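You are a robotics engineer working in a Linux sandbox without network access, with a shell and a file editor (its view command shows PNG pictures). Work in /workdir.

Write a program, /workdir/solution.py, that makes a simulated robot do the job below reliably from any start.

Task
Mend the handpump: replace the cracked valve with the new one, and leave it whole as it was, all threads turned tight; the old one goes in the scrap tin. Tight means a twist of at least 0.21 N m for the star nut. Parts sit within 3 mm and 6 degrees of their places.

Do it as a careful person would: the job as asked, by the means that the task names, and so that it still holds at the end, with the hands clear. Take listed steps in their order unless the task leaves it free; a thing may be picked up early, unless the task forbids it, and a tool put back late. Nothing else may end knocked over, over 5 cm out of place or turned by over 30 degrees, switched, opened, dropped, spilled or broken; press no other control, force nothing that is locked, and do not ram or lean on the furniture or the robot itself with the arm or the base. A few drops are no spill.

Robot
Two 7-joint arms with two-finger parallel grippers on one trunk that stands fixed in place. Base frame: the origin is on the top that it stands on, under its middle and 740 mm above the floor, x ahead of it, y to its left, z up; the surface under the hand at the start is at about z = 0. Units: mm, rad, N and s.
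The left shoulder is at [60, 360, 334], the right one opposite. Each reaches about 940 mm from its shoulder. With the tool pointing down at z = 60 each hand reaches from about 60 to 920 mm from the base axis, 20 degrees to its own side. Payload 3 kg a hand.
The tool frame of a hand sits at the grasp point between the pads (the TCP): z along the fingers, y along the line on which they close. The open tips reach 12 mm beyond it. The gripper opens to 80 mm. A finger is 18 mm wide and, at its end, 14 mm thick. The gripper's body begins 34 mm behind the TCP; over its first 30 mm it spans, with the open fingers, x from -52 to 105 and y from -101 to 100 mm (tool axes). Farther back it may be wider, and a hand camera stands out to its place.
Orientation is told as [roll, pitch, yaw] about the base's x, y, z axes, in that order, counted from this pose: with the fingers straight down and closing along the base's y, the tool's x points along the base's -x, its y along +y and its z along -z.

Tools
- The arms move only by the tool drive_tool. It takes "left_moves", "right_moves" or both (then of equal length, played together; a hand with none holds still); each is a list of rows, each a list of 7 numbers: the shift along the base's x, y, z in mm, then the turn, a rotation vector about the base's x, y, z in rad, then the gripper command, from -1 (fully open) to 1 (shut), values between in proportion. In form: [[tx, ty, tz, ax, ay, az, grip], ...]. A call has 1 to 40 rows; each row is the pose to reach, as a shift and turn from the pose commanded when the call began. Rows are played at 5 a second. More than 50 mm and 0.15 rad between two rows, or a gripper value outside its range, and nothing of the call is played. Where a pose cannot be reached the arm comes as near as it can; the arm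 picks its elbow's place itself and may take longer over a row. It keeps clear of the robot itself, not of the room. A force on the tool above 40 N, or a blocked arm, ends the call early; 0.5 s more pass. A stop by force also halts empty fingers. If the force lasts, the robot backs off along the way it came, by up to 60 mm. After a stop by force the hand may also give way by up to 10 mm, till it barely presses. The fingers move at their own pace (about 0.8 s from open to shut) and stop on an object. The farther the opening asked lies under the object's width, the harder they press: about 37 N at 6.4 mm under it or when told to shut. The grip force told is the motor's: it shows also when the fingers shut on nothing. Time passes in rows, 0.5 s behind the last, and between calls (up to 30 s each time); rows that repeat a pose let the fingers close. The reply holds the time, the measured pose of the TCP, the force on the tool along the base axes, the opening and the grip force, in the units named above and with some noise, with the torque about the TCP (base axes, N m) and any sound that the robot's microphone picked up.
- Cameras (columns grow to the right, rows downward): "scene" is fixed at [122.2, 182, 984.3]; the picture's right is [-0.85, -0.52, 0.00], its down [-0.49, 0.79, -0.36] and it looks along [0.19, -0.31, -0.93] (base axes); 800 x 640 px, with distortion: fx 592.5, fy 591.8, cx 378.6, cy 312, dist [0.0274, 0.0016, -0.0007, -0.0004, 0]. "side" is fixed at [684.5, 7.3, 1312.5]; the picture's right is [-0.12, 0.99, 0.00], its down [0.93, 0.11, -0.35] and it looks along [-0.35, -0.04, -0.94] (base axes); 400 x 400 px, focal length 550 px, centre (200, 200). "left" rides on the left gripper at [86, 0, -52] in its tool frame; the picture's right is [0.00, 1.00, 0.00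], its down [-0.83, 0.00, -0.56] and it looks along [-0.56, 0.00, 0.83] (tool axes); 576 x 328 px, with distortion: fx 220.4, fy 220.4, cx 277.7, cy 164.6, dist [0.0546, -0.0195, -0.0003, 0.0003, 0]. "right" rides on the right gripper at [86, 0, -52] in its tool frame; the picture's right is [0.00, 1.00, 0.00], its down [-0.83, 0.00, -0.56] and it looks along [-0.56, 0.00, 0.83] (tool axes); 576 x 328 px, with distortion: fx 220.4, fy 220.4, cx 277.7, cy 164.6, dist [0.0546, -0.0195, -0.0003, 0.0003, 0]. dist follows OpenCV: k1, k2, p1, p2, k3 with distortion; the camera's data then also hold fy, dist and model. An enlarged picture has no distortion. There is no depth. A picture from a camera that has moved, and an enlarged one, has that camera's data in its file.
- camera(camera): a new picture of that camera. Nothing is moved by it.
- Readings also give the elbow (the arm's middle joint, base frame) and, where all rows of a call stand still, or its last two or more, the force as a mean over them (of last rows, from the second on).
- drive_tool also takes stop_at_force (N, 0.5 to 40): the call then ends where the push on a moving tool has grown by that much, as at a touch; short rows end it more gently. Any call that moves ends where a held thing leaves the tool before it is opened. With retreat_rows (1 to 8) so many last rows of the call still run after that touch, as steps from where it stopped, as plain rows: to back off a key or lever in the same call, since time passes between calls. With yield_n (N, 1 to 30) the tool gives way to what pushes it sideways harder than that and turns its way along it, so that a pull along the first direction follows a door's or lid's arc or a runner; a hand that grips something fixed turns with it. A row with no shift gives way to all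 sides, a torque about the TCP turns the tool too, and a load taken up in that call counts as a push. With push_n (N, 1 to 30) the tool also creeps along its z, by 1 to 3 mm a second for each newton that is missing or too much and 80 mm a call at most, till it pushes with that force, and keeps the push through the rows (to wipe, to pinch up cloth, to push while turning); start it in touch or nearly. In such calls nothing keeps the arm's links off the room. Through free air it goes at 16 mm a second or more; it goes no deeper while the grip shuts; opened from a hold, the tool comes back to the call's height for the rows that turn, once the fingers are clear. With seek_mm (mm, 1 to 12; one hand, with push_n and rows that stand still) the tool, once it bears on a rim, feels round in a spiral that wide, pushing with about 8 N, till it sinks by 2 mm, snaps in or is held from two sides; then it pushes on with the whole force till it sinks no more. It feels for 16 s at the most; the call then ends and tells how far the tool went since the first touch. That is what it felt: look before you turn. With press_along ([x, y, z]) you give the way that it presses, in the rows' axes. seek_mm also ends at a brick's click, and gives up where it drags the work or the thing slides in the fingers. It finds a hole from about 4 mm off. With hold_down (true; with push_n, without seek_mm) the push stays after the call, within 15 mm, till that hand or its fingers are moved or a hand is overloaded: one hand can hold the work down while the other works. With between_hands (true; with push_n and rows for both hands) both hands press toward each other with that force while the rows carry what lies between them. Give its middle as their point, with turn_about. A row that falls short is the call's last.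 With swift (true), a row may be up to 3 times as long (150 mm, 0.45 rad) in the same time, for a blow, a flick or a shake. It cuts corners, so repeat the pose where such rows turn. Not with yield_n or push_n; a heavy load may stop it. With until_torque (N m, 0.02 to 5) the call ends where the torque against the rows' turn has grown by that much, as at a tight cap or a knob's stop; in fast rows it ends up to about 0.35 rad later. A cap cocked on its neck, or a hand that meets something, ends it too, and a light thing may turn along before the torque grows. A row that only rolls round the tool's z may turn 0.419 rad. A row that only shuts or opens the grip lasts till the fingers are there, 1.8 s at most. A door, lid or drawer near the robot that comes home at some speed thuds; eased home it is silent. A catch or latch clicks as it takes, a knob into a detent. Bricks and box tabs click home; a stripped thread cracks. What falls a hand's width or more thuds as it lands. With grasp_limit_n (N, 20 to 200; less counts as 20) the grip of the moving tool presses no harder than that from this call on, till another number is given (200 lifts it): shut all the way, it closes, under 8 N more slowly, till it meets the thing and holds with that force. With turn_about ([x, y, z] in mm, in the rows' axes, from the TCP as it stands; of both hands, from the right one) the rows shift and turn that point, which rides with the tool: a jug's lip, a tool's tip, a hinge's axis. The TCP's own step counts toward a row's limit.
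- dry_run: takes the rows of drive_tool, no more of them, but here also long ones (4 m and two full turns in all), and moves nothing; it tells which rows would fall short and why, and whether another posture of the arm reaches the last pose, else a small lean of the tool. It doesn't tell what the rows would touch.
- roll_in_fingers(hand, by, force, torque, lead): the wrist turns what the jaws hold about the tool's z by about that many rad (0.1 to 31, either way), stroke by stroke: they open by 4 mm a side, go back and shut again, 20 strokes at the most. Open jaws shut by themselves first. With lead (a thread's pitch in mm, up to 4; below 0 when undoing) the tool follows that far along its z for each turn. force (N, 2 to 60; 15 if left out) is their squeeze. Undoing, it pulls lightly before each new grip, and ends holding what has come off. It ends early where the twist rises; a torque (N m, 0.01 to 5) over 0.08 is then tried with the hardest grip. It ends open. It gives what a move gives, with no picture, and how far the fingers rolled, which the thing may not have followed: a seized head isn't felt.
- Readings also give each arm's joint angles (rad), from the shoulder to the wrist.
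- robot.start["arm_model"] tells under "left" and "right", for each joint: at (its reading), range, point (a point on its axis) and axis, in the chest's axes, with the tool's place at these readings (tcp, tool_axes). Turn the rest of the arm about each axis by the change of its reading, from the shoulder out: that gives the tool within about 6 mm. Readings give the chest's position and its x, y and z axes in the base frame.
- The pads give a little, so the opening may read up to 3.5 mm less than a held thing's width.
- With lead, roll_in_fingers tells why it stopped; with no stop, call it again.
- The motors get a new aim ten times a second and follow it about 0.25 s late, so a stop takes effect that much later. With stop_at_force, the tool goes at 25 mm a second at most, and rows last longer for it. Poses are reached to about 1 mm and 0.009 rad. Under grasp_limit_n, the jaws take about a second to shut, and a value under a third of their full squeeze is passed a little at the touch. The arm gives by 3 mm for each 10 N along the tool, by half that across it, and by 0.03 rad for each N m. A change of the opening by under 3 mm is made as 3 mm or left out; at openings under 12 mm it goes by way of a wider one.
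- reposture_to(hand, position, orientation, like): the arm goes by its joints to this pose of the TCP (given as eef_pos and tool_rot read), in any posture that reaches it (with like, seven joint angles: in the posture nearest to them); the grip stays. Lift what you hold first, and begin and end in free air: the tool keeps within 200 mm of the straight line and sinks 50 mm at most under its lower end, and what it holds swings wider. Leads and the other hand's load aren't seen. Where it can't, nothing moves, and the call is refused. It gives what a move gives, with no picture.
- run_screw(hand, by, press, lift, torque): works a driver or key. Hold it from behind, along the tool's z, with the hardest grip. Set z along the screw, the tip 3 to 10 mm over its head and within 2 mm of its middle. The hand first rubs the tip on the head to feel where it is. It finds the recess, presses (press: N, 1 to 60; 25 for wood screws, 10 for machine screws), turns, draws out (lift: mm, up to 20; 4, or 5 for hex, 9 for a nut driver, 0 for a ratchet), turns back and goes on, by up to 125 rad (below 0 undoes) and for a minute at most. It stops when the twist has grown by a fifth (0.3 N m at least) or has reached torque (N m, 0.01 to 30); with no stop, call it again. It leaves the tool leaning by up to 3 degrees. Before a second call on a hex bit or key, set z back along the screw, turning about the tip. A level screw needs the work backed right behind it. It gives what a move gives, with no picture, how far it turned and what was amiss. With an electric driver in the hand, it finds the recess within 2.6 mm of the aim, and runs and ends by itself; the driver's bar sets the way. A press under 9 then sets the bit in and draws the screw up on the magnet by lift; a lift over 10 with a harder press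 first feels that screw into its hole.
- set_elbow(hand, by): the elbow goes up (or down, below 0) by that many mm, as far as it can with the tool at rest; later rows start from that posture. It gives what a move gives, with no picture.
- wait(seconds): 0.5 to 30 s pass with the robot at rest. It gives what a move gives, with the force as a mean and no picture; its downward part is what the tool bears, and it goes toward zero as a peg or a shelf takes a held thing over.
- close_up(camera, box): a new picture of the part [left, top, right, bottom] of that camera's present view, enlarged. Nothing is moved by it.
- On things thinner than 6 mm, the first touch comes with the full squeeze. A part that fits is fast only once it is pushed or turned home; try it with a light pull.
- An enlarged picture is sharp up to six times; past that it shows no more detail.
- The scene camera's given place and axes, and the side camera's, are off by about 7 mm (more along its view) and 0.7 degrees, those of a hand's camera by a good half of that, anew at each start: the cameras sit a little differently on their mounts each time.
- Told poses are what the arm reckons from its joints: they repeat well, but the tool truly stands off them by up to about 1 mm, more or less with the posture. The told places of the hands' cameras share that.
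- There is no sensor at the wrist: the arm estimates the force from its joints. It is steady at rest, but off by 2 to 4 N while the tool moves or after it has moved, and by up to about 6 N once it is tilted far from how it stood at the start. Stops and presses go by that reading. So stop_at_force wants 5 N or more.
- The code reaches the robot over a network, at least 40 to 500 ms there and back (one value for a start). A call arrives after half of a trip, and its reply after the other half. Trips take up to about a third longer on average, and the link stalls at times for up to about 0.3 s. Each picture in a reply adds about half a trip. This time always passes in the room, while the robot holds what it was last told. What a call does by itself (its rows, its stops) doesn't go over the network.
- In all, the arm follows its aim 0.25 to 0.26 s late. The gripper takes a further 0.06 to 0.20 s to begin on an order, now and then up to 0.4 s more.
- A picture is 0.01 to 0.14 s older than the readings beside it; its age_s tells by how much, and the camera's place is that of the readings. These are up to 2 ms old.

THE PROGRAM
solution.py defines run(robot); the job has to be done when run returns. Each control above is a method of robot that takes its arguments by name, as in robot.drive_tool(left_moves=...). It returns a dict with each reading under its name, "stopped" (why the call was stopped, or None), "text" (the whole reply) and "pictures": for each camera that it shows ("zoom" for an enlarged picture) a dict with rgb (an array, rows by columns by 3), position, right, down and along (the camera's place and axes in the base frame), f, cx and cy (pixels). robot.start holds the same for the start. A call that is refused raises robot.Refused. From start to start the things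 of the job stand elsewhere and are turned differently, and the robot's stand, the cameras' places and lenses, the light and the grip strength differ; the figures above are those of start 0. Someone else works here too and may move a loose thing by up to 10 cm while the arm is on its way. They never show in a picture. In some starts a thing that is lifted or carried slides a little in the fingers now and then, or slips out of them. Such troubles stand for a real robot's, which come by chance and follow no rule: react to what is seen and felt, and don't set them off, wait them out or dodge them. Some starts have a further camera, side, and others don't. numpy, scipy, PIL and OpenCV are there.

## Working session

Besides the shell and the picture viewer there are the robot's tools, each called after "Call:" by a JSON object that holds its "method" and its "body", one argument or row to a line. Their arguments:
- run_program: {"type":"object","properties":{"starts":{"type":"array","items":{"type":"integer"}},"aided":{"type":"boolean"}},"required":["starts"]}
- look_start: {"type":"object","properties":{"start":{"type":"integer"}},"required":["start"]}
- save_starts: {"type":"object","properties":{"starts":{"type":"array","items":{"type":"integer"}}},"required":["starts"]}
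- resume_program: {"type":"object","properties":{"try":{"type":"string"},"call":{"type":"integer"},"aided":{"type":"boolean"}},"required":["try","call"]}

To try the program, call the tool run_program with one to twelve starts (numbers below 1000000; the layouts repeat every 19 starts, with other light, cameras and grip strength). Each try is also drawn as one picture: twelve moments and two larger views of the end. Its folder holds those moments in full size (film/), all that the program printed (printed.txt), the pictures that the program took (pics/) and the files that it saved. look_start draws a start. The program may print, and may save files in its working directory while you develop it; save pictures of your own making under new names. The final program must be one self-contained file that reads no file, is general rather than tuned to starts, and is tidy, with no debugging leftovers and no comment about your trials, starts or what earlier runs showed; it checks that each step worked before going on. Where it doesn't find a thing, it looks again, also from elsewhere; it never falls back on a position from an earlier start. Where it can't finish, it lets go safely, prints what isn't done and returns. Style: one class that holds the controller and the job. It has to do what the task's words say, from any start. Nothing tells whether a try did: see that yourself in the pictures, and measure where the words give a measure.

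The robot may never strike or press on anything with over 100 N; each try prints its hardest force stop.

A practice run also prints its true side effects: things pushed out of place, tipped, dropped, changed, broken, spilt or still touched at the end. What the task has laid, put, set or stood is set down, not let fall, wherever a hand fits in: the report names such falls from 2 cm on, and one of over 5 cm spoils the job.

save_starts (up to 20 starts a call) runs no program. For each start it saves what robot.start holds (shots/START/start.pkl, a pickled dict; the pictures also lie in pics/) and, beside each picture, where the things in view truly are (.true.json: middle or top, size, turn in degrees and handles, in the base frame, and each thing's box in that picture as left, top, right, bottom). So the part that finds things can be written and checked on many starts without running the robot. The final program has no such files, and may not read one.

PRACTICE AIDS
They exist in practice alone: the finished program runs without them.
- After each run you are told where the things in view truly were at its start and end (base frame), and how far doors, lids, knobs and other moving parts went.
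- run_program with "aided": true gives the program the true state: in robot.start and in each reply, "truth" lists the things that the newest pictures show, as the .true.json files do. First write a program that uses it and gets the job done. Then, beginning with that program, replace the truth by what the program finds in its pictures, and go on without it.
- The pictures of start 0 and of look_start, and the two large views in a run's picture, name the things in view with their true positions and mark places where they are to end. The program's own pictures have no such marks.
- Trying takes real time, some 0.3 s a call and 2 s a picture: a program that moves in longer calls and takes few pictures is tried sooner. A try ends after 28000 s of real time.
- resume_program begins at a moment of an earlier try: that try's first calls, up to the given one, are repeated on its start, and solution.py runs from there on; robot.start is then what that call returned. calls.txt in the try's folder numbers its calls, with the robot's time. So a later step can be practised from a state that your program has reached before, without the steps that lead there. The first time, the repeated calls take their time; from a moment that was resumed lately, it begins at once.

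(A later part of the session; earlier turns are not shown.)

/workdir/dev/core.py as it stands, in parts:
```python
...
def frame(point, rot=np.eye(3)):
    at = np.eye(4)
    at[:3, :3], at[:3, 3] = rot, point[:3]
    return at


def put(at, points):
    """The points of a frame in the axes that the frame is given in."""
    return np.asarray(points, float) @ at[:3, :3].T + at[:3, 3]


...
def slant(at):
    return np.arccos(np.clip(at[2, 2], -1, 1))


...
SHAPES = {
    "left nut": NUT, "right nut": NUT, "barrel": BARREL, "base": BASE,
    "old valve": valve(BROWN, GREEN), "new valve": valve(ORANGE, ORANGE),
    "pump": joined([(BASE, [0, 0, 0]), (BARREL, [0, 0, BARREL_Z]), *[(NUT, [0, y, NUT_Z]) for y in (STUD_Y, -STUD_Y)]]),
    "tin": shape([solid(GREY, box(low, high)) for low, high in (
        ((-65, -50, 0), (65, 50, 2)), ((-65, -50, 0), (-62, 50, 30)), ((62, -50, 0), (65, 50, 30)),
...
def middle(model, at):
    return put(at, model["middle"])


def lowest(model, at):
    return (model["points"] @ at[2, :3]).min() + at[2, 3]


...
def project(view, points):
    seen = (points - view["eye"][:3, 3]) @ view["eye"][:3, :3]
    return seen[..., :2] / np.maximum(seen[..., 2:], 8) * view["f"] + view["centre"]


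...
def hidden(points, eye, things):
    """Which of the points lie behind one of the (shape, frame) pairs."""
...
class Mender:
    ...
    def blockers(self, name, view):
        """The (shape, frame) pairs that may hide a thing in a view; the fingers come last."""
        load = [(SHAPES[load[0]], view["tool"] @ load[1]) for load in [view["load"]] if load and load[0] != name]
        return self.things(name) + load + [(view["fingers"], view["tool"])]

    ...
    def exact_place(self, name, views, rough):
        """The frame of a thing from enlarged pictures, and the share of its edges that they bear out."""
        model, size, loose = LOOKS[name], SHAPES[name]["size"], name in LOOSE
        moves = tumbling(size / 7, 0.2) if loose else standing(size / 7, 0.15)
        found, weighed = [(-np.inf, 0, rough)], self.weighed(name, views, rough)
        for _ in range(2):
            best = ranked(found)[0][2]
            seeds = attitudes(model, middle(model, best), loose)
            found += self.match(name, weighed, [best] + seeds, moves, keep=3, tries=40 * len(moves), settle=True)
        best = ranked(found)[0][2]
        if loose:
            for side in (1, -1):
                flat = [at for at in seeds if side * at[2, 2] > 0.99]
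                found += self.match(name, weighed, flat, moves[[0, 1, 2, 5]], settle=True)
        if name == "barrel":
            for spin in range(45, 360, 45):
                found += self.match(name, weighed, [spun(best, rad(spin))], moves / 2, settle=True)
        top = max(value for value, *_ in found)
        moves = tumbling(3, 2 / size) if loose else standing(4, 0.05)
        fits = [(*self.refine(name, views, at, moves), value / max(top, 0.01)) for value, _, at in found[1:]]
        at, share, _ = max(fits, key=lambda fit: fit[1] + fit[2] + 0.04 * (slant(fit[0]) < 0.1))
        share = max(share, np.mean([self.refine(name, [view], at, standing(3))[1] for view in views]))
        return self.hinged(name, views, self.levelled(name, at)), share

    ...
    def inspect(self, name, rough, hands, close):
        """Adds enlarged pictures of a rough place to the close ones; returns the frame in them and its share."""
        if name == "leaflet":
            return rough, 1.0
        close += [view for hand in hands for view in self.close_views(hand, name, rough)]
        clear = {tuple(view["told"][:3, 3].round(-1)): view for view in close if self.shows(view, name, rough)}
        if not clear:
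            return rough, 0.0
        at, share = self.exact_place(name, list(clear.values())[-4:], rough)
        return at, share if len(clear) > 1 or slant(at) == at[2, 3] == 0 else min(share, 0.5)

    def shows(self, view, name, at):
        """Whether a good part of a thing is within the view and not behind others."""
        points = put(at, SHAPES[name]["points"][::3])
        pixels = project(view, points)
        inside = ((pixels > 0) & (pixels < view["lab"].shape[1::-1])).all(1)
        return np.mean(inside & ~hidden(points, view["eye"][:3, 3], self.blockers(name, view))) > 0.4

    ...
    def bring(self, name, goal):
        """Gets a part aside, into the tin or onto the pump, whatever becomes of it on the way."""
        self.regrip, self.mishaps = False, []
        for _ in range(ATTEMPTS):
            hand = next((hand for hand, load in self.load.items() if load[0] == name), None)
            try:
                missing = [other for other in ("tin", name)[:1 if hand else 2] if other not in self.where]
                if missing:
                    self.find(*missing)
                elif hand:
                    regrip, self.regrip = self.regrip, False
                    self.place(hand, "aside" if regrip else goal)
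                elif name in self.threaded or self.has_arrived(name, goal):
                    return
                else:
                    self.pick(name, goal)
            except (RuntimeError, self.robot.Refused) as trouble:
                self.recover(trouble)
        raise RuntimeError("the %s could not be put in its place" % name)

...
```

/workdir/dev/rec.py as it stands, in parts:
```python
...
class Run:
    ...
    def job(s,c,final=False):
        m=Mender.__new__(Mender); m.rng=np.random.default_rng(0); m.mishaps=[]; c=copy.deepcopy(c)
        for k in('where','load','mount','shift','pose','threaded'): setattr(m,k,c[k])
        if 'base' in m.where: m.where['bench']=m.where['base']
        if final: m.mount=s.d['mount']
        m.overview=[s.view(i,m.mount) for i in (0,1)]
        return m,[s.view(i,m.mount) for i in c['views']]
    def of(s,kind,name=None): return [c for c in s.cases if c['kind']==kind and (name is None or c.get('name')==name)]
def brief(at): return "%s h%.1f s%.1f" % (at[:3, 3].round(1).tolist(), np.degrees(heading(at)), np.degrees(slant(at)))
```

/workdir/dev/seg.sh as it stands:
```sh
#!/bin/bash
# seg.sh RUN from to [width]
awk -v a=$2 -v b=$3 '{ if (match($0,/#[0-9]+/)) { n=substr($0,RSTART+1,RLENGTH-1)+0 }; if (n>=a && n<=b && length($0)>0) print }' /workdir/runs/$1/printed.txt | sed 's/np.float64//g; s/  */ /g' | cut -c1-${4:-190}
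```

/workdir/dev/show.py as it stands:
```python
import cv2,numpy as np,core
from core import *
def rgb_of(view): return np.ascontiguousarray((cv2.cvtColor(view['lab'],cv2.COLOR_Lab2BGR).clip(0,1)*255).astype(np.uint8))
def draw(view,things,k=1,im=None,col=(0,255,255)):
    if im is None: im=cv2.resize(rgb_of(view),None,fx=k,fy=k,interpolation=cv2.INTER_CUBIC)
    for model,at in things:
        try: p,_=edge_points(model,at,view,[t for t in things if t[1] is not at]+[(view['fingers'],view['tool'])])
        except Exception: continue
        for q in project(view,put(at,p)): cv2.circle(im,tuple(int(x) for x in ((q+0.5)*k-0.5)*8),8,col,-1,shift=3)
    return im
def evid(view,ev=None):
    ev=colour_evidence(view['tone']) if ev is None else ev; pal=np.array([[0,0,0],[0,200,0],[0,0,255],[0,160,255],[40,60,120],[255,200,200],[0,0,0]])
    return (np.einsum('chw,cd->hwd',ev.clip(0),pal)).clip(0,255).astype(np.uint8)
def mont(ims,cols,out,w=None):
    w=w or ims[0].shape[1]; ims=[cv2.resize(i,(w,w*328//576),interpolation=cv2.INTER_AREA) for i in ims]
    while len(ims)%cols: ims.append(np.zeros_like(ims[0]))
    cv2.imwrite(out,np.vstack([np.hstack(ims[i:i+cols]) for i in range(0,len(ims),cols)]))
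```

```bash
cd /workdir/dev; cat > t43.py <<'EOF'
from rec import *
r=Run('038_start4016')
c=r.of('exact','new valve')[0]
m,views=r.job(c)
for v in views:
    for at in (c['rough'],c['out'][0],frame([385.4,221.5,0])):
        points = put(at, SHAPES['new valve']["points"][::3])
        print(v['hand'],m.shows(v,'new valve',at),hidden(points, v["eye"][:3, 3], m.blockers('new valve', v)).mean(),project(v,points).mean(0))
print(list(m.where))
EOF
OMP_NUM_THREADS=1 python t43.py
```

```text
right True 0.5833333333333334 [294.24974398 171.70395706]
right False 1.0 [301.77250432 108.74447824]
right False 1.0 [301.69404068 120.44163366]
left True 0.0 [286.65589892 167.71120101]
left True 0.0 [275.02024805 162.96765572]
left True 0.0 [275.11061797 179.76372138]
['robot', 'leaflet', 'base', 'bench', 'barrel', 'left nut', 'right nut', 'tin']
```

```bash
cd /workdir/dev; python - <<'EOF'
s=open('core.py').read()
old='''        at, share, _ = max(fits, key=lambda fit: fit[1] + fit[2] + 0.04 * (slant(fit[0]) < 0.1))
'''
new='''        merits = [share + value + 0.04 * (slant(at) < 0.1) + min(0, lowest(model, at) + 4) / 20
                  for at, share, value in fits]
        at, share, _ = fits[np.argmax(merits)]
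'''
assert old in s; s=s.replace(old,new)
old='''        at, share = self.exact_place(name, list(clear.values())[-4:], rough)
        return at, share if len(clear) > 1 or slant(at) == at[2, 3] == 0 else min(share, 0.5)
'''
new='''        views = list(clear.values())[-4:]
        at, share = self.exact_place(name, views, rough)
        certain = sum(self.shows(view, name, at) for view in views) > 1 or slant(at) == at[2, 3] == 0
        return at, share if certain else min(share, 0.5)
'''
assert old in s; s=s.replace(old,new)
open('core.py','w').write(s)
EOF
cat > t45.py <<'EOF'
# replay of exact_place: old choice against new choice
from rec import *
import glob,sys,core_038
from multiprocessing import Pool
def one(p):
    name=p.split('/')[-2]; r=Run(name); out=[]; n=0
    for k,c in enumerate(r.cases):
        if c['kind']!='exact' or 'out' not in c or n>9: continue
        n+=1
        m,views=r.job(c); a,sa=m.exact_place(c['name'],views,c['rough'])
        seen=sum(m.shows(v,c['name'],a) for v in views)
        b,sb=c['out']
        mid=lambda at:middle(SHAPES[c['name']],at)
        diff=np.linalg.norm(mid(a)-mid(b))>3 or abs(slant(a)-slant(b))>0.15
        lost=len(views)>1 and seen<2 and not (slant(a)==a[2,3]==0)
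        if (diff or lost) and max(sa,sb)>0.45: out.append('%s %d %s n%d seen%d | was %s %.2f | now %s %.2f'%(name,k,c['name'],len(views),seen,brief(b),sb,brief(a),sa))
    return n,out
if __name__=='__main__':
    with Pool(8) as P:
        tot=0
        for n,out in P.imap(one,sorted(glob.glob('/workdir/runs/03[1-8]_*/rec.pkl'))):
            tot+=n
            for l in out: print(l,flush=True)
        print(tot)
EOF
nproc; OMP_NUM_THREADS=1 timeout 570 python t45.py
```

```text
2
031_start3002 25 old valve n1 seen1 | was [378.2, -47.4, 54.8] h0.7 s0.0 0.83 | now [378.2, -47.4, 50.0] h-6.2 s0.0 0.84
031_start3003 32 old valve n1 seen1 | was [277.7, 51.5, 54.9] h168.1 s0.0 0.91 | now [277.7, 51.5, 50.0] h-2.3 s0.0 0.92
031_start3003 35 old valve n2 seen2 | was [277.8, 51.8, 55.2] h-3.4 s0.0 0.80 | now [277.8, 50.8, 50.0] h-73.7 s0.0 0.77
031_start3003 52 new valve n2 seen2 | was [282.9, 33.8, 74.8] h143.9 s128.6 0.80 | now [281.0, 39.1, 69.2] h171.3 s176.1 0.75
031_start3004 25 old valve n1 seen1 | was [278.4, 51.3, 54.0] h7.4 s0.0 0.88 | now [278.4, 51.3, 50.0] h130.1 s0.0 0.89
031_start3005 25 old valve n1 seen1 | was [377.3, 97.4, 55.7] h104.6 s0.0 0.92 | now [377.3, 97.5, 50.0] h-77.0 s0.0 0.93
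031_start3006 25 old valve n1 seen1 | was [378.5, 52.8, 54.5] h9.5 s0.0 0.88 | now [378.4, 52.8, 50.0] h-4.2 s0.0 0.86
031_start3006 27 old valve n2 seen2 | was [378.5, 52.7, 53.6] h0.8 s0.0 0.79 | now [378.5, 52.7, 50.0] h0.9 s0.0 0.79
031_start3007 25 old valve n1 seen1 | was [327.6, 1.7, 54.3] h74.5 s0.0 0.85 | now [327.6, 1.7, 50.0] h83.0 s0.0 0.85
031_start3007 28 old valve n2 seen2 | was [327.6, 1.1, 53.0] h-169.4 s0.0 0.75 | now [327.6, 1.1, 50.0] h-126.4 s0.0 0.75
031_start3008 25 old valve n1 seen1 | was [278.9, 1.6, 54.2] h74.9 s0.0 0.92 | now [278.9, 1.6, 50.0] h2.7 s0.0 0.92
031_start3009 25 old valve n1 seen1 | was [378.4, -47.3, 54.6] h-3.4 s0.0 0.82 | now [378.3, -47.3, 50.0] h-55.1 s0.0 0.82
031_start3009 27 old valve n2 seen2 | was [378.3, -46.9, 55.0] h7.3 s0.0 0.79 | now [378.3, -46.9, 50.0] h-90.8 s0.0 0.78
031_start3010 25 old valve n1 seen1 | was [327.7, 96.2, 56.0] h-89.2 s0.0 0.90 | now [327.7, 96.3, 50.0] h-53.8 s0.0 0.91
031_start3011 3 pump n2 seen2 | was [380.3, -1.7, 0.0] h-0.1 s0.0 0.68 | now [377.0, 3.9, 0.0] h0.3 s0.0 0.64
031_start3011 25 old valve n1 seen1 | was [378.1, 1.7, 53.7] h8.0 s0.0 0.83 | now [378.1, 1.7, 50.0] h67.3 s0.0 0.83
031_start3012 25 old valve n1 seen1 | was [279.6, 52.7, 54.1] h-4.3 s0.0 0.84 | now [279.6, 52.7, 50.0] h6.8 s0.0 0.85
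031_start3012 27 old valve n2 seen2 | was [279.6, 52.6, 53.6] h5.8 s0.0 0.79 | now [279.6, 52.6, 50.0] h4.8 s0.0 0.79
031_start3012 37 new valve n2 seen2 | was [285.0, 39.8, 64.5] h-146.3 s178.5 0.85 | now [282.5, 44.8, 55.7] h-77.9 s0.0 0.74
031_start3013 25 old valve n1 seen1 | was [378.7, 54.2, 55.0] h79.3 s0.0 0.85 | now [378.6, 54.2, 50.0] h-53.2 s0.0 0.86
031_start3013 45 new valve n1 seen1 | was [404.0, 73.8, 59.8] h-167.8 s176.9 0.76 | now [404.1, 77.2, 60.5] h-177.4 s176.4 0.71
032_start2003 16 right nut n1 seen1 | was [323.6, -34.2, 37.3] h-109.8 s32.9 0.65 | now [323.4, -38.4, 38.3] h-109.3 s38.8 0.56
032_start2003 20 right nut n1 seen0 | was [318.0, 22.9, 15.4] h-46.5 s122.3 0.94 | now [318.4, 18.3, -0.0] h-28.4 s0.0 0.96
032_start2003 21 right nut n1 seen1 | was [323.2, -34.7, 37.2] h-111.4 s32.8 0.65 | now [323.2, -39.0, 38.5] h-92.1 s37.7 0.57
032_start2004 14 right nut n1 seen1 | was [373.6, -126.4, 45.6] h-18.0 s78.0 0.52 | now [374.9, -134.1, 51.1] h177.9 s109.7 0.50
032_start2006 9 new valve n1 seen1 | was [140.2, -483.6, 76.3] h-63.9 s156.0 0.49 | now [139.3, -486.6, 72.6] h-11.6 s162.1 0.52
032_start2007 3 pump n2 seen2 | was [374.8, 49.7, 0.0] h-0.1 s0.0 0.62 | now [380.1, 46.9, 0.0] h0.4 s0.0 0.62
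032_start2007 13 right nut n1 seen1 | was [562.6, -257.8, 49.1] h-22.2 s73.6 0.50 | now [562.7, -255.1, 51.7] h-39.4 s58.4 0.51
032_start2007 29 left nut n1 seen1 | was [400.6, 250.3, 15.3] h170.7 s165.9 0.40 | now [395.7, 257.3, 15.5] h171.0 s170.8 0.64
032_start2008 19 left nut n1 seen1 | was [351.2, -138.5, 3.6] h-21.2 s0.0 0.91 | now [351.2, -137.2, 0.0] h-48.7 s0.0 0.83
032_start2008 20 left nut n1 seen1 | was [333.6, 374.7, 20.5] h-159.0 s132.7 0.71 | now [325.9, 375.0, 2.7] h-2.6 s0.0 0.82
032_start2015 15 right nut n2 seen2 | was [291.3, -78.8, -0.0] h9.9 s0.0 0.72 | now [292.2, -79.6, 3.8] h101.9 s31.2 0.62
032_start2017 36 left nut n1 seen1 | was [396.8, 252.0, 17.3] h156.0 s179.3 0.80 | now [395.4, 254.3, 17.1] h-171.6 s158.9 0.88
032_start2017 37 left nut n1 seen1 | was [409.5, 224.8, 13.7] h153.6 s171.4 0.70 | now [405.8, 234.7, 15.4] h-168.7 s171.6 0.65
032_start2019 29 right nut n2 seen2 | was [416.8, -444.9, 0.0] h11.5 s0.0 0.75 | now [416.7, -445.0, 18.1] h-163.5 s179.6 0.76
032_start2019 55 new valve n1 seen0 | was [378.7, -280.6, -0.9] h141.7 s9.4 0.80 | now [375.2, -287.6, 0.0] h-1.8 s0.0 0.96
038_start4016 8 new valve n2 seen1 | was [385.4, 223.4, 7.8] h-177.8 s176.0 1.00 | now [385.4, 221.2, 0.0] h151.5 s0.0 0.90
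038_start4022 6 tin n2 seen2 | was [203.6, -229.0, 0.0] h51.5 s0.0 0.89 | now [200.3, -233.2, 0.0] h51.4 s0.0 0.85
238
```

```bash
cd /workdir; dev/seg.sh 038_start4013 176 196 260; echo; dev/seg.sh 038_start4017 405 430 400; sed -n 415,425p runs/038_start4017/calls.txt; sed -n 185,192p runs/038_start4013/calls.txt
```

```text
#184 t528 travel left [430. 262. 41.] [-90. 25. 0.] via [[379.0, 142.0, 111.0], [389.0, 166.0, 111.0]]
#186 t532 load left nut [429.7, 260.1, 24.3] h0.9 s0.0 moved [ 0.1 -0. 0.8] [0.95, 0.92, 0.95, 0.76] 
 #189 t539 left stop: stopped in row 6 (left hand): the force on the tool passed its limit at 40 | F [0.5, 2.3, 2.4] | []
#189 t539 touch_down high 0.4 [0.5, 2.3, 2.4]
#194 t547 confirm left nut True [431.1, 259.0, 0.0] h0.0 s0.0 [0.89, 0.89, 0.91, 0.9, 0.44] 
Done: laying the left nut aside.
 cpu 3.6
#195 t547 travel left [440. 500. 345.] [-60. 0. 0.] via [[431.0, 302.0, 103.0]]

0.04 0.04 | -0.02 0.10 | 0.15 0.11 | 0.07 0.10 | -0.02 -0.05 | 0.08 0.06 | 0.05 0.11 | -0.06 -0.06 | #421 t1020 left stop: stopped in row 1 (left hand): the force on the tool passed its limit at 40 | F [0.8, -1.8, -0.4] | []
-0.02 -0.00 | 0.12 0.14 | 0.04 0.11 | 0.14 0.00 | 0.20 0.15 | 0.20 0.14 | 0.18 0.14 | 0.15 -0.05 | 0.45 0.10 | 0.14 0.10 | 0.59 0.17 | 0.77 -0.04 | Done: tightening the left nut.
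415 1012.5 s drive_tool
416 1013.7 s drive_tool
417 1015.1 s drive_tool
418 1016.3 s drive_tool
419 1017.9 s drive_tool
420 1019.5 s drive_tool
421 1020.5 s drive_tool
422 1021.7 s drive_tool
423 1022.9 s drive_tool
424 1024.3 s drive_tool
425 1025.5 s drive_tool
185 532.4 s drive_tool
186 532.9 s close_up
187 534.8 s drive_tool
188 536.6 s drive_tool
189 538.7 s drive_tool
190 540.3 s drive_tool
191 543.3 s drive_tool
192 543.7 s close_up
```

```bash
cd /workdir; grep -h "passed its limit" runs/03*/printed.txt runs/029*/printed.txt | cut -c1-150 | head -30; grep -l "passed its limit" runs/03*/printed.txt runs/029*/printed.txt
```

```text
-0.18 -0.21 | -0.10 -0.20 | 0.06 -0.07 | 0.05 -0.13 |    #1020 t1604 left stop: stopped in row 2 (left hand): the force on the tool passed its limit a
0.02 | 0.02 -0.39 -0.23 -0.03 -0.08 -0.51 -0.42 -0.28 -0.45 -0.27 -0.06    #1094 t1718 left stop: stopped in row 3 (left hand): the force on the tool 
-0.35    #1095 t1719 left stop: stopped in row 3 (left hand): the force on the tool passed its limit at 49  | F [6.3, -7.8, -15.7] | []
   #542 t1293 right stop: stopped in row 8 (right hand): the force on the tool passed its limit at 69 | F [6.4, 19.1, -33.4] | []
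   #543 t1298 right stop: stopped in row 1 (right hand): the force on the tool passed its limit at 46 | F [-5.9, -2.0, 6.4] | []
   #664 t1430 left stop: stopped in row 6 (left hand): the force on the tool passed its limit at 47  | F [-0.7, 0.4, -2.1] | []
-0.13 -0.13 | -0.10 -0.10 | -0.07 -0.05 | 0.10 -0.09 | -0.11 -0.10 | -0.04 -0.08 | -0.28 -0.16 |    #490 t1077 right stop: stopped in row 2 (right han
-0.30 -0.16 | -0.16 -0.10 | -0.14 -0.11 | -0.10 -0.16 | 0.25 -0.08 | 0.01 -0.04 | 0.05 -0.16 | -0.16 -0.16 | -0.03 -0.13 | -0.03 -0.19 | 0.52 -0.04 | 
0.35 -0.05 |    #580 t1204 right stop: stopped in row 2 (right hand): the force on the tool passed its limit at 48 | F [10.3, 15.4, -31.5] | []
0.33 0.00 | 0.27 -0.14 | -0.04 -0.10 | 0.53    #592 t1220 right stop: stopped in row 1 (right hand): the force on the tool passed its limit at 47 | F 
-0.11 |    #593 t1222 right stop: stopped in row 2 (right hand): the force on the tool passed its limit at 46 | F [14.4, 13.5, -29.6] | []
0.10 0.07 | 0.14 -0.23 | -0.03 -0.27 |    #604 t1238 right stop: stopped in row 3 (right hand): the force on the tool passed its limit at 44 | F [5.4,
   #694 t1647 left stop: stopped in row 8 (left hand): the force on the tool passed its limit at 40  | F [0.4, -1.0, -1.2] | []
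   #8 t1298 right stop: stopped in row 1 (right hand): the force on the tool passed its limit at 46 | F [-9.2, -9.0, 24.8] | []
   #9 t1300 right stop: stopped in row 1 (right hand): the force on the tool passed its limit at 44 | F [-10.0, -17.7, 40.9] | []
   #10 t1304 right stop: stopped in row 1 (right hand): the force on the tool passed its limit at 43 | F [11.7, 8.2, -19.1] | []
   #11 t1306 right stop: stopped in row 1 (right hand): the force on the tool passed its limit at 42 | F [0.4, 0.5, 0.2] | []
   #6 REPOSTURE right stopped (right hand): the force on the tool passed its limit at 50 N (the readings are from after the stop); the commanded pose 
   #6 t1593 right stop: stopped (right hand): the force on the tool passed its limit at 50 N (the r | F [-1.9, 7.7, -5.0] | []
stopped (right hand): the force on the tool passed its limit at 50 N (the readings are from after the stop); the commanded pose is now the 
   #189 t539 left stop: stopped in row 6 (left hand): the force on the tool passed its limit at 40  | F [0.5, 2.3, 2.4] | []
0.04 0.04 | -0.02 0.10 | 0.15 0.11 | 0.07 0.10 | -0.02 -0.05 | 0.08 0.06 | 0.05 0.11 | -0.06 -0.06 |    #421 t1020 left stop: stopped in row 1 (left h
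   #209 t532 right stop: stopped in row 11 (right hand): the force on the tool passed its limit at 4 | F [-0.2, 1.2, -1.2] | []
   #394 t701 right stop: stopped in row 23 (right hand): the force on the tool passed its limit at 5 | F [1.1, -1.3, 1.9] | []
   #466 t761 right stop: stopped in row 5 (left hand): the force on the tool passed its limit at 49  | F [0.0, 0.3, -0.5] | []
   #492 t809 right stop: stopped in row 5 (right hand): the force on the tool passed its limit at 40 | F [1.6, 0.4, -0.5] | []
   #579 t1268 left stop: stopped in row 8 (left hand): the force on the tool passed its limit at 57  | F [-0.3, -0.1, -5.4] | []
   #590 t1281 left stop: stopped in row 3 (left hand): the force on the tool passed its limit at 53  | F [0.0, -0.1, 0.2] | []
   #620 t1387 right stop: stopped in row 8 (right hand): the force on the tool passed its limit at 50 | F [-0.1, 0.7, -5.9] | []
   #629 t1424 right stop: stopped in row 2 (right hand): the force on the tool passed its limit at 47 | F [4.2, 0.3, -4.2] | []
runs/032_start2009/printed.txt
runs/032_start2015/printed.txt
runs/032_start2017/printed.txt
runs/032_start2020/printed.txt
runs/033_start2015/printed.txt
runs/036_start2007/printed.txt
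runs/038_start4013/printed.txt
runs/038_start4017/printed.txt
runs/029_start2002/printed.txt
runs/029_start2009/printed.txt
runs/029_start2019/printed.txt
runs/029_start2020/printed.txt
```

```bash
cd /workdir; for s in 4025 4022 4021; do grep -v '^$' runs/038_start$s/printed.txt | grep -E "tightening|starting|touch_down|feel" | tail -9 | cut -c1-420; echo; done
```

```text
#258 t593 touch_down high -0.6 [1.7, -0.8, -0.1]
#279 t629 touch_down high 0.6 [-0.1, -0.2, -6.0]
#300 t661 touch_down high 5.3 [-0.8, 1.8, -0.1]
#301 t665 feel_in high 0.2 [-0.6 -0.1] time: 664.9
fast Done: starting the right nut.
0.10 0.05 | 0.07 0.11 | -0.13 -0.04 | 0.08 0.05 | -0.10 -0.00 | -0.13 -0.14 | -0.13 -0.17 | -0.01 0.09 | 0.04 0.08 | 0.01 -0.17 | 0.33 0.04 | 0.44 0.01 | 0.40 -0.05 | Done: tightening the right nut.
#410 t924 touch_down high 0.1 [-1.2, 0.0, 1.8]
fast Done: starting the left nut.
0.07 0.07 | -0.12 -0.15 | -0.04 -0.01 | 0.03 -0.00 | -0.04 0.01 | 0.06 0.07 | -0.12 -0.13 | -0.07 -0.11 | -0.10 -0.08 | 0.16 0.05 | 0.19 0.13 | 0.24 0.05 | 0.10 0.08 | 0.36 -0.13 | 0.64 -0.01 | Done: tightening the left nut.

#213 t516 touch_down high 0.4 [-0.9, 2.1, 3.0]
#237 t560 touch_down high 0.1 [-0.9, -0.4, -0.4]
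#289 t605 touch_down high 0.0 [-1.6, -1.1, -6.1]
#310 t637 touch_down high 0.4 [-1.0, -1.6, 0.1]
fast Done: starting the right nut.
0.06 0.11 | 0.07 0.08 | -0.06 0.07 | 0.04 0.03 | 0.11 0.15 | -0.02 0.02 | 0.00 0.20 | 0.01 0.03 | 0.38 0.12 | 0.44 -0.12 | Done: tightening the right nut.
#381 t843 touch_down high 0.2 [1.1, 1.3, 1.4]
fast Done: starting the left nut.
0.28 0.18 | 0.11 -0.08 | 0.14 0.04 | 0.13 0.01 | 0.14 0.18 | 0.05 0.03 | -0.04 0.03 | -0.04 -0.02 | 0.19 0.12 | -0.11 -0.10 | 0.02 -0.00 | 0.06 -0.13 | 0.23 -0.05 | 0.29 -0.04 | 0.48 0.03 | 0.63 0.00 | Done: tightening the left nut.

#235 t518 touch_down high -0.2 [-1.4, -0.4, 1.7]
#258 t556 touch_down high -0.1 [-0.1, -1.6, -4.0]
#279 t586 touch_down high 5.3 [0.0, -1.2, 3.7]
#280 t591 feel_in high 0.3 [-0.5  0.7] time: 591.0
fast Done: starting the right nut.
-0.12 -0.04 | 0.04 0.07 | 0.17 0.03 | -0.07 0.06 | -0.03 -0.04 | -0.12 -0.06 | -0.10 -0.05 | 0.01 0.05 | 0.12 0.22 | 0.04 0.04 | 0.42 0.08 | 0.44 0.12 | 0.06 0.04 | 0.74 0.07 | 0.57 0.19 | Done: tightening the right nut.
#367 t810 touch_down high 0.1 [-0.9, -2.5, 0.3]
fast Done: starting the left nut.
0.01 -0.08 | -0.19 -0.12 | -0.23 -0.20 | -0.10 -0.09 | -0.15 -0.16 | -0.14 -0.13 | -0.09 -0.06 | -0.07 -0.05 | -0.03 -0.05 | 0.14 -0.02 | 0.20 -0.00 | 0.00 -0.03 | 0.20 0.05 | 0.49 -0.04 | 0.18 0.06 | -0.01 -0.01 | 0.30 0.02 | 0.47 -0.04 | 0.37 0.01 | Done: tightening the left nut.
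```

```bash
cd /workdir/dev; python - <<'EOF'
s=open('core.py').read()
old='''        except (RuntimeError, self.robot.Refused) as trouble:
            print("Stopped: %s. Not done: %s."'''
new='''        except Exception as trouble:    # whatever it is, the hands still have to let go safely
            print("Stopped: %s. Not done: %s."'''
assert old in s; s=s.replace(old,new)
old='''                except (RuntimeError, self.robot.Refused) as trouble:
                    print("While clearing away'''
new='''                except Exception as trouble:
                    print("While clearing away'''
assert old in s; s=s.replace(old,new)
open('core.py','w').write(s)
EOF
diff core.py core_038.py; awk 'length>120' core.py | wc -l; cp core.py core_039.py; cp core.py ../solution.py; cd ..; python -c "import solution; print('ok')"
```

```text
976,978c976
<         merits = [share + value + 0.04 * (slant(at) < 0.1) + min(0, lowest(model, at) + 4) / 20
<                   for at, share, value in fits]
<         at, share, _ = fits[np.argmax(merits)]
---
>         at, share, _ = max(fits, key=lambda fit: fit[1] + fit[2] + 0.04 * (slant(fit[0]) < 0.1))
1023,1026c1021,1022
<         views = list(clear.values())[-4:]
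<         at, share = self.exact_place(name, views, rough)
<         certain = sum(self.shows(view, name, at) for view in views) > 1 or slant(at) == at[2, 3] == 0
<         return at, share if certain else min(share, 0.5)
---
>         at, share = self.exact_place(name, list(clear.values())[-4:], rough)
>         return at, share if len(clear) > 1 or slant(at) == at[2, 3] == 0 else min(share, 0.5)
1596c1592
<         except Exception as trouble:    # whatever it is, the hands still have to let go safely
---
>         except (RuntimeError, self.robot.Refused) as trouble:
1606c1602
<                 except Exception as trouble:
---
>                 except (RuntimeError, self.robot.Refused) as trouble:
0
ok
```

Call:
{"method": "run_program", "body": {
  "starts": [5016,5019,5021,5022,5026,5027,5034,5017,5020,5024,5029,5031]
}}

```text
start 5016: the program ran to its end; ended at 1110 s after 465 calls; force stops 0; side effects: none; picture: runs/039_start5016/film.png
truly, at the start (base frame, mm): new valve middle [228.0, 130.0, 11.0], turned -91.0 degrees; pump barrel middle [358.0, -50.0, 122.0], turned -90.0 degrees; star nut middle [378.0, 22.0, 72.0], turned -90.0 degrees; star nut middle [378.0, -122.0, 72.0], turned -90.0 degrees; pump scrap top [314.0, -205.0, 4.0], turned 117.0 degrees; leaflet middle [615.0, 0.0, 133.0], turned -90.0 degrees; scrap tin middle [314.0, -205.0, 15.0], turned 117.0 degrees; clay pot middle [678.0, -610.0, 43.0], turned -90.0 degrees; twine spool middle [698.0, 490.0, 36.0], turned -90.0 degrees
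truly, at the end (base frame, mm): new valve middle [378.0, -51.0, 61.0], turned -91.0 degrees; pump barrel middle [359.0, -50.0, 122.0], turned -90.0 degrees; star nut middle [378.0, 22.0, 72.0], turned -109.0 degrees; star nut middle [378.0, -122.0, 72.0], turned -81.0 degrees; cracked valve middle [317.0, -206.0, 15.0], turned -90.0 degrees; pump scrap top [314.0, -205.0, 4.0], turned 117.0 degrees; clay pot middle [678.0, -610.0, 43.0], turned -90.0 degrees; twine spool middle [698.0, 490.0, 36.0], turned -90.0 degrees
Done: finding the things.
Done: undoing the right nut.
Done: laying the right nut aside.
Done: undoing the left nut.
Done: laying the left nut aside.
Done: lifting off the barrel.
Done: putting the cracked valve in the tin.
Done: seating the new valve.
Done: putting the barrel back.
Done: starting the right nut.
Done: tightening the right nut.
Done: starting the left nut.
Done: tightening the left nut.

start 5019: the program ran to its end; ended at 1328 s after 590 calls; force stops 0; side effects: none; picture: runs/039_start5019/film.png
truly, at the start (base frame, mm): new valve middle [209.0, 155.0, 11.0], turned 101.0 degrees; pump barrel middle [358.0, 100.0, 122.0], turned -90.0 degrees; star nut middle [378.0, 172.0, 72.0], turned -90.0 degrees; star nut middle [378.0, 28.0, 72.0], turned -90.0 degrees; pump scrap top [373.0, -108.0, 4.0], turned 34.0 degrees; leaflet middle [655.0, -31.0, 133.0], turned -95.0 degrees; twine spool middle [698.0, 640.0, 36.0], turned -90.0 degrees; clay pot middle [678.0, -460.0, 43.0], turned -90.0 degrees; scrap tin middle [373.0, -108.0, 15.0], turned 34.0 degrees
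truly, at the end (base frame, mm): new valve middle [377.0, 101.0, 61.0], turned -91.0 degrees; pump barrel middle [359.0, 101.0, 122.0], turned -90.0 degrees; star nut middle [378.0, 172.0, 72.0], turned -103.0 degrees; star nut middle [378.0, 28.0, 72.0], turned -111.0 degrees; cracked valve middle [374.0, -109.0, 15.0], turned -91.0 degrees; pump scrap top [373.0, -108.0, 4.0], turned 34.0 degrees; clay pot middle [678.0, -460.0, 43.0], turned -90.0 degrees; twine spool middle [698.0, 640.0, 36.0], turned -90.0 degrees
Done: finding the things.
Done: undoing the right nut.
Done: laying the right nut aside.
Done: undoing the left nut.
Done: laying the left nut aside.
Done: lifting off the barrel.
Done: putting the cracked valve in the tin.
Done: seating the new valve.
Done: putting the barrel back.
Done: starting the right nut.
Done: tightening the right nut.
Done: starting the left nut.
Done: tightening the left nut.

start 5021: the program ran to its end; ended at 1021 s after 451 calls; force stops 0; side effects: none; picture: runs/039_start5021/film.png
truly, at the start (base frame, mm): new valve middle [284.0, 216.0, 11.0], turned -25.0 degrees; pump barrel middle [308.0, 0.0, 122.0], turned -90.0 degrees; star nut middle [328.0, 72.0, 72.0], turned -90.0 degrees; star nut middle [328.0, -72.0, 72.0], turned -90.0 degrees; cracked valve middle [328.0, 0.0, 61.0], turned -90.0 degrees; pump scrap top [379.0, -169.0, 4.0], turned -66.0 degrees; leaflet middle [578.0, -112.0, 133.0], turned -93.0 degrees; twine spool middle [648.0, 540.0, 36.0], turned -90.0 degrees; scrap tin middle [379.0, -169.0, 15.0], turned -66.0 degrees
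truly, at the end (base frame, mm): new valve middle [328.0, 0.0, 61.0], turned -92.0 degrees; pump barrel middle [309.0, 0.0, 122.0], turned -90.0 degrees; star nut middle [328.0, 72.0, 72.0], turned -88.0 degrees; star nut middle [328.0, -72.0, 72.0], turned -88.0 degrees; cracked valve middle [379.0, -168.0, 15.0], turned -75.0 degrees; pump scrap top [379.0, -169.0, 4.0], turned -66.0 degrees; clay pot middle [628.0, -560.0, 43.0], turned -90.0 degrees; twine spool middle [648.0, 540.0, 36.0], turned -90.0 degrees
Done: finding the things.
Done: undoing the right nut.
Done: laying the right nut aside.
Done: undoing the left nut.
Done: laying the left nut aside.
Done: lifting off the barrel.
Done: putting the cracked valve in the tin.
Done: seating the new valve.
Done: putting the barrel back.
Done: starting the right nut.
Done: tightening the right nut.
Done: starting the left nut.
Done: tightening the left nut.

start 5022: the program ran to its end; ended at 1367 s after 545 calls; force stops 0; side effects: none; picture: runs/039_start5022/film.png
truly, at the start (base frame, mm): new valve middle [195.0, 169.0, 11.0], turned 12.0 degrees; pump barrel middle [258.0, 0.0, 122.0], turned -90.0 degrees; star nut middle [278.0, 72.0, 72.0], turned -90.0 degrees; star nut middle [278.0, -72.0, 72.0], turned -90.0 degrees; cracked valve middle [278.0, 0.0, 61.0], turned -90.0 degrees; pump scrap top [268.0, -186.0, 4.0], turned 174.0 degrees; leaflet middle [490.0, -115.0, 133.0], turned -80.0 degrees; twine spool middle [598.0, 540.0, 36.0], turned -90.0 degrees; clay pot middle [578.0, -560.0, 43.0], turned -90.0 degrees; scrap tin middle [268.0, -186.0, 15.0], turned 174.0 degrees
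truly, at the end (base frame, mm): new valve middle [278.0, 0.0, 61.0], turned -91.0 degrees; pump barrel middle [259.0, 0.0, 122.0], turned -90.0 degrees; star nut middle [278.0, 72.0, 72.0], turned -92.0 degrees; star nut middle [278.0, -72.0, 72.0], turned -78.0 degrees; cracked valve middle [268.0, -187.0, 15.0], turned -105.0 degrees; pump scrap top [268.0, -186.0, 4.0], turned 174.0 degrees; clay pot middle [578.0, -560.0, 43.0], turned -90.0 degrees
Done: finding the things.
Done: undoing the right nut.
Done: laying the right nut aside.
Done: undoing the left nut.
Done: laying the left nut aside.
Trouble: the barrel has left the fingers.
Done: lifting off the barrel.
Done: putting the cracked valve in the tin.
Done: seating the new valve.
Done: putting the barrel back.
Done: starting the right nut.
Done: tightening the right nut.
Done: starting the left nut.
Done: tightening the left nut.

start 5026: the program ran to its end; ended at 1091 s after 460 calls; force stops 0; side effects: none; picture: runs/039_start5026/film.png
truly, at the start (base frame, mm): new valve middle [233.0, 226.0, 11.0], turned -139.0 degrees; pump barrel middle [259.0, 50.0, 122.0], turned -90.0 degrees; star nut middle [278.0, 122.0, 72.0], turned -90.0 degrees; star nut middle [278.0, -22.0, 72.0], turned -90.0 degrees; cracked valve middle [278.0, 50.0, 61.0], turned -90.0 degrees; pump scrap top [281.0, -228.0, 4.0], turned -127.0 degrees; leaflet middle [486.0, 110.0, 133.0], turned -92.0 degrees; twine spool middle [598.0, 590.0, 36.0], turned -90.0 degrees; clay pot middle [578.0, -510.0, 43.0], turned -90.0 degrees; scrap tin middle [281.0, -228.0, 15.0], turned -127.0 degrees
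truly, at the end (base frame, mm): new valve middle [278.0, 50.0, 61.0], turned -90.0 degrees; pump barrel middle [259.0, 50.0, 122.0], turned -90.0 degrees; star nut middle [278.0, 122.0, 72.0], turned -59.0 degrees; star nut middle [278.0, -22.0, 72.0], turned -68.0 degrees; cracked valve middle [283.0, -229.0, 15.0], turned -90.0 degrees; pump scrap top [281.0, -228.0, 4.0], turned -127.0 degrees; clay pot middle [578.0, -510.0, 43.0], turned -90.0 degrees; twine spool middle [598.0, 590.0, 36.0], turned -90.0 degrees
Done: finding the things.
Done: undoing the right nut.
Done: laying the right nut aside.
Done: undoing the left nut.
Done: laying the left nut aside.
Done: lifting off the barrel.
Done: putting the cracked valve in the tin.
Done: seating the new valve.
Done: putting the barrel back.
Done: starting the right nut.
Done: tightening the right nut.
Done: starting the left nut.
Done: tightening the left nut.

start 5027: the program ran to its end; ended at 1056 s after 460 calls; force stops 0; side effects: none; picture: runs/039_start5027/film.png
truly, at the start (base frame, mm): new valve middle [287.0, 167.0, 11.0], turned -10.0 degrees; pump barrel middle [358.0, 50.0, 122.0], turned -90.0 degrees; star nut middle [378.0, 122.0, 72.0], turned -90.0 degrees; star nut middle [378.0, -22.0, 72.0], turned -90.0 degrees; pump scrap top [291.0, -135.0, 4.0], turned -77.0 degrees; leaflet middle [600.0, -6.0, 133.0], turned -95.0 degrees; scrap tin middle [291.0, -135.0, 15.0], turned -77.0 degrees
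truly, at the end (base frame, mm): new valve middle [379.0, 50.0, 61.0], turned -90.0 degrees; pump barrel middle [359.0, 50.0, 122.0], turned -90.0 degrees; star nut middle [378.0, 122.0, 72.0], turned -91.0 degrees; star nut middle [378.0, -22.0, 72.0], turned -87.0 degrees; cracked valve middle [290.0, -134.0, 15.0], turned -90.0 degrees; pump scrap top [291.0, -135.0, 4.0], turned -77.0 degrees; clay pot middle [678.0, -510.0, 43.0], turned -90.0 degrees; twine spool middle [698.0, 590.0, 36.0], turned -90.0 degrees
Done: finding the things.
Done: undoing the right nut.
Done: laying the right nut aside.
Done: undoing the left nut.
Done: laying the left nut aside.
Done: lifting off the barrel.
Done: putting the cracked valve in the tin.
Done: seating the new valve.
Done: putting the barrel back.
Done: starting the right nut.
Done: tightening the right nut.
Done: starting the left nut.
Done: tightening the left nut.

start 5034: the program ran to its end; ended at 1024 s after 458 calls; force stops 1, the hardest at 40 N; side effects: none; picture: runs/039_start5034/film.png
truly, at the start (base frame, mm): new valve middle [268.0, 179.0, 11.0], turned -4.0 degrees; pump barrel middle [258.0, 50.0, 122.0], turned -90.0 degrees; star nut middle [278.0, 122.0, 72.0], turned -90.0 degrees; star nut middle [278.0, -22.0, 72.0], turned -90.0 degrees; pump scrap top [340.0, -163.0, 4.0], turned -128.0 degrees; leaflet middle [557.0, 35.0, 133.0], turned -86.0 degrees; twine spool middle [598.0, 590.0, 36.0], turned -90.0 degrees
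truly, at the end (base frame, mm): new valve middle [277.0, 50.0, 61.0], turned -92.0 degrees; pump barrel middle [259.0, 50.0, 122.0], turned -90.0 degrees; star nut middle [278.0, 122.0, 72.0], turned -64.0 degrees; star nut middle [278.0, -22.0, 72.0], turned 30.0 degrees; cracked valve middle [338.0, -164.0, 15.0], turned -90.0 degrees; pump scrap top [340.0, -163.0, 4.0], turned -128.0 degrees; clay pot middle [578.0, -510.0, 43.0], turned -90.0 degrees; twine spool middle [598.0, 590.0, 36.0], turned -90.0 degrees
Done: finding the things.
Done: undoing the right nut.
Done: laying the right nut aside.
Done: undoing the left nut.
Done: laying the left nut aside.
Done: lifting off the barrel.
Done: putting the cracked valve in the tin.
Done: seating the new valve.
Done: putting the barrel back.
Done: starting the right nut.
Done: tightening the right nut.
Done: starting the left nut.
Done: tightening the left nut.

start 5017: the program ran to its end; ended at 1346 s after 577 calls; force stops 0; side effects: none; picture: runs/039_start5017/film.png
truly, at the start (base frame, mm): new valve middle [275.0, 189.0, 11.0], turned 95.0 degrees; pump barrel middle [258.0, 50.0, 122.0], turned -90.0 degrees; star nut middle [278.0, 122.0, 72.0], turned -90.0 degrees; star nut middle [278.0, -22.0, 72.0], turned -90.0 degrees; pump scrap top [251.0, -158.0, 4.0], turned -3.0 degrees; leaflet middle [542.0, -10.0, 133.0], turned -85.0 degrees; twine spool middle [598.0, 590.0, 36.0], turned -90.0 degrees
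truly, at the end (base frame, mm): new valve middle [278.0, 49.0, 61.0], turned -90.0 degrees; pump barrel middle [259.0, 50.0, 122.0], turned -90.0 degrees; star nut middle [278.0, 122.0, 72.0], turned -111.0 degrees; star nut middle [278.0, -22.0, 72.0], turned -29.0 degrees; cracked valve middle [250.0, -156.0, 15.0], turned -90.0 degrees; pump scrap top [251.0, -158.0, 4.0], turned -3.0 degrees; clay pot middle [578.0, -510.0, 43.0], turned -90.0 degrees; twine spool middle [598.0, 590.0, 36.0], turned -90.0 degrees
Done: finding the things.
Done: undoing the right nut.
Trouble: the right nut has left the fingers.
Done: laying the right nut aside.
Done: undoing the left nut.
Done: laying the left nut aside.
Done: lifting off the barrel.
Done: putting the cracked valve in the tin.
Done: seating the new valve.
Trouble: the barrel has left the fingers.
Done: putting the barrel back.
Done: starting the right nut.
Done: tightening the right nut.
Done: starting the left nut.
Done: tightening the left nut.

start 5020: the program ran to its end; ended at 1144 s after 457 calls; force stops 0; side effects: none; picture: runs/039_start5020/film.png
truly, at the start (base frame, mm): new valve middle [152.0, 251.0, 11.0], turned 152.0 degrees; pump barrel middle [358.0, 50.0, 122.0], turned -90.0 degrees; star nut middle [378.0, 122.0, 72.0], turned -90.0 degrees; star nut middle [378.0, -22.0, 72.0], turned -90.0 degrees; pump scrap top [348.0, -165.0, 4.0], turned -68.0 degrees; leaflet middle [617.0, 188.0, 133.0], turned -101.0 degrees; scrap tin middle [348.0, -165.0, 15.0], turned -68.0 degrees
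truly, at the end (base frame, mm): new valve middle [379.0, 51.0, 61.0], turned -90.0 degrees; pump barrel middle [359.0, 50.0, 122.0], turned -90.0 degrees; star nut middle [378.0, 122.0, 72.0], turned -83.0 degrees; star nut middle [378.0, -22.0, 72.0], turned -68.0 degrees; cracked valve middle [346.0, -164.0, 15.0], turned -90.0 degrees; pump scrap top [348.0, -165.0, 4.0], turned -68.0 degrees; clay pot middle [678.0, -510.0, 43.0], turned -90.0 degrees; leaflet middle [617.0, 188.0, 133.0], turned -101.0 degrees
Done: finding the things.
Done: undoing the right nut.
Done: laying the right nut aside.
Done: undoing the left nut.
Done: laying the left nut aside.
Done: lifting off the barrel.
Done: putting the cracked valve in the tin.
Done: seating the new valve.
Done: putting the barrel back.
Done: starting the right nut.
Done: tightening the right nut.
Done: starting the left nut.
Done: tightening the left nut.

start 5024: the program ran to its end; ended at 1080 s after 443 calls; force stops 0; side effects: none; picture: runs/039_start5024/film.png
truly, at the start (base frame, mm): new valve middle [247.0, 265.0, 11.0], turned 166.0 degrees; pump barrel middle [308.0, 100.0, 122.0], turned -90.0 degrees; star nut middle [328.0, 172.0, 72.0], turned -90.0 degrees; star nut middle [328.0, 28.0, 72.0], turned -90.0 degrees; pump scrap top [302.0, -85.0, 4.0], turned -75.0 degrees; leaflet middle [576.0, 148.0, 133.0], turned -95.0 degrees; twine spool middle [648.0, 640.0, 36.0], turned -90.0 degrees; scrap tin middle [302.0, -85.0, 15.0], turned -75.0 degrees
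truly, at the end (base frame, mm): new valve middle [329.0, 99.0, 61.0], turned -91.0 degrees; pump barrel middle [308.0, 101.0, 122.0], turned -90.0 degrees; star nut middle [328.0, 172.0, 72.0], turned -84.0 degrees; star nut middle [328.0, 28.0, 72.0], turned -100.0 degrees; cracked valve middle [303.0, -88.0, 15.0], turned -90.0 degrees; pump scrap top [302.0, -85.0, 4.0], turned -75.0 degrees; clay pot middle [628.0, -460.0, 43.0], turned -90.0 degrees; twine spool middle [648.0, 640.0, 36.0], turned -90.0 degrees
Done: finding the things.
Done: undoing the right nut.
Done: laying the right nut aside.
Done: undoing the left nut.
Done: laying the left nut aside.
Done: lifting off the barrel.
Done: putting the cracked valve in the tin.
Done: seating the new valve.
Done: putting the barrel back.
Done: starting the right nut.
Done: tightening the right nut.
Done: starting the left nut.
Done: tightening the left nut.

start 5029: the program ran to its end; ended at 1072 s after 503 calls; force stops 0; side effects: none; picture: runs/039_start5029/film.png
truly, at the start (base frame, mm): new valve middle [357.0, 215.0, 11.0], turned 57.0 degrees; pump barrel middle [358.0, 50.0, 122.0], turned -90.0 degrees; star nut middle [378.0, 122.0, 72.0], turned -90.0 degrees; star nut middle [378.0, -22.0, 72.0], turned -90.0 degrees; pump scrap top [203.0, -228.0, 4.0], turned -128.0 degrees; leaflet middle [599.0, -59.0, 133.0], turned -93.0 degrees; twine spool middle [698.0, 590.0, 36.0], turned -90.0 degrees; clay pot middle [678.0, -510.0, 43.0], turned -90.0 degrees
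truly, at the end (base frame, mm): new valve middle [377.0, 50.0, 61.0], turned -86.0 degrees; pump barrel middle [359.0, 50.0, 122.0], turned -90.0 degrees; star nut middle [378.0, 122.0, 72.0], turned -122.0 degrees; star nut middle [378.0, -22.0, 72.0], turned -97.0 degrees; cracked valve middle [204.0, -228.0, 15.0], turned -54.0 degrees; pump scrap top [203.0, -228.0, 4.0], turned -128.0 degrees; clay pot middle [678.0, -510.0, 43.0], turned -90.0 degrees; twine spool middle [698.0, 590.0, 36.0], turned -90.0 degrees
Done: finding the things.
Done: undoing the right nut.
Done: laying the right nut aside.
Done: undoing the left nut.
Done: laying the left nut aside.
Done: lifting off the barrel.
Trouble: the old valve has left the fingers.
Done: putting the cracked valve in the tin.
Done: seating the new valve.
Done: putting the barrel back.
Done: starting the right nut.
Done: tightening the right nut.
Done: starting the left nut.
Done: tightening the left nut.

start 5031: the program ran to its end; ended at 1100 s after 437 calls; force stops 0; side effects: none; picture: runs/039_start5031/film.png
truly, at the start (base frame, mm): new valve middle [405.0, 198.0, 11.0], turned 162.0 degrees; pump barrel middle [359.0, 50.0, 122.0], turned -90.0 degrees; star nut middle [378.0, 122.0, 72.0], turned -90.0 degrees; star nut middle [378.0, -22.0, 72.0], turned -90.0 degrees; cracked valve middle [378.0, 50.0, 61.0], turned -90.0 degrees; pump scrap top [433.0, -264.0, 4.0], turned -127.0 degrees; scrap tin middle [433.0, -264.0, 15.0], turned -127.0 degrees; leaflet middle [654.0, 19.0, 133.0], turned -84.0 degrees; clay pot middle [678.0, -510.0, 43.0], turned -90.0 degrees; twine spool middle [698.0, 590.0, 36.0], turned -90.0 degrees
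truly, at the end (base frame, mm): new valve middle [378.0, 51.0, 61.0], turned -91.0 degrees; pump barrel middle [359.0, 50.0, 122.0], turned -90.0 degrees; star nut middle [378.0, 122.0, 72.0], turned -87.0 degrees; star nut middle [378.0, -22.0, 72.0], turned -107.0 degrees; cracked valve middle [435.0, -264.0, 15.0], turned -90.0 degrees; pump scrap top [433.0, -264.0, 4.0], turned -127.0 degrees; clay pot middle [678.0, -510.0, 43.0], turned -90.0 degrees; scrap tin middle [433.0, -264.0, 15.0], turned -127.0 degrees; twine spool middle [698.0, 590.0, 36.0], turned -90.0 degrees
Done: finding the things.
Done: undoing the right nut.
Done: laying the right nut aside.
Done: undoing the left nut.
Done: laying the left nut aside.
Done: lifting off the barrel.
Done: putting the cracked valve in the tin.
Done: seating the new valve.
Done: putting the barrel back.
Done: starting the right nut.
Done: tightening the right nut.
Done: starting the left nut.
Done: tightening the left nut.
```

```bash
cd /workdir; cmp solution.py dev/core.py && cmp solution.py runs/039_start5031/solution.py && echo "same file as was run"; wc -l solution.py; grep -n -i -E "open\(|pickle|truth|import os|start [0-9]|trial|debug" solution.py; grep -H -E "Trouble|Stopped|While" runs/039_*/printed.txt; ls runs/039_start5017/film; python -c "
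from PIL import Image; print(Image.open('runs/039_start5017/film.png').size)"
```

```text
same file as was run
1620 solution.py
481:        value, trial = score(nudge(at, step, put(at, pivot)))
483:            best, at = value, trial
runs/039_start5017/printed.txt:Trouble: the right nut has left the fingers.
runs/039_start5017/printed.txt:Trouble: the barrel has left the fingers.
runs/039_start5022/printed.txt:Trouble: the barrel has left the fingers.
runs/039_start5029/printed.txt:Trouble: the old valve has left the fingers.
00_0s.png
01_40s.png
02_87s.png
03_141s.png
04_219s.png
05_303s.png
06_456s.png
07_633s.png
08_870s.png
09_1019s.png
10_1204s.png
11_1346s.png
(1280, 1000)
```

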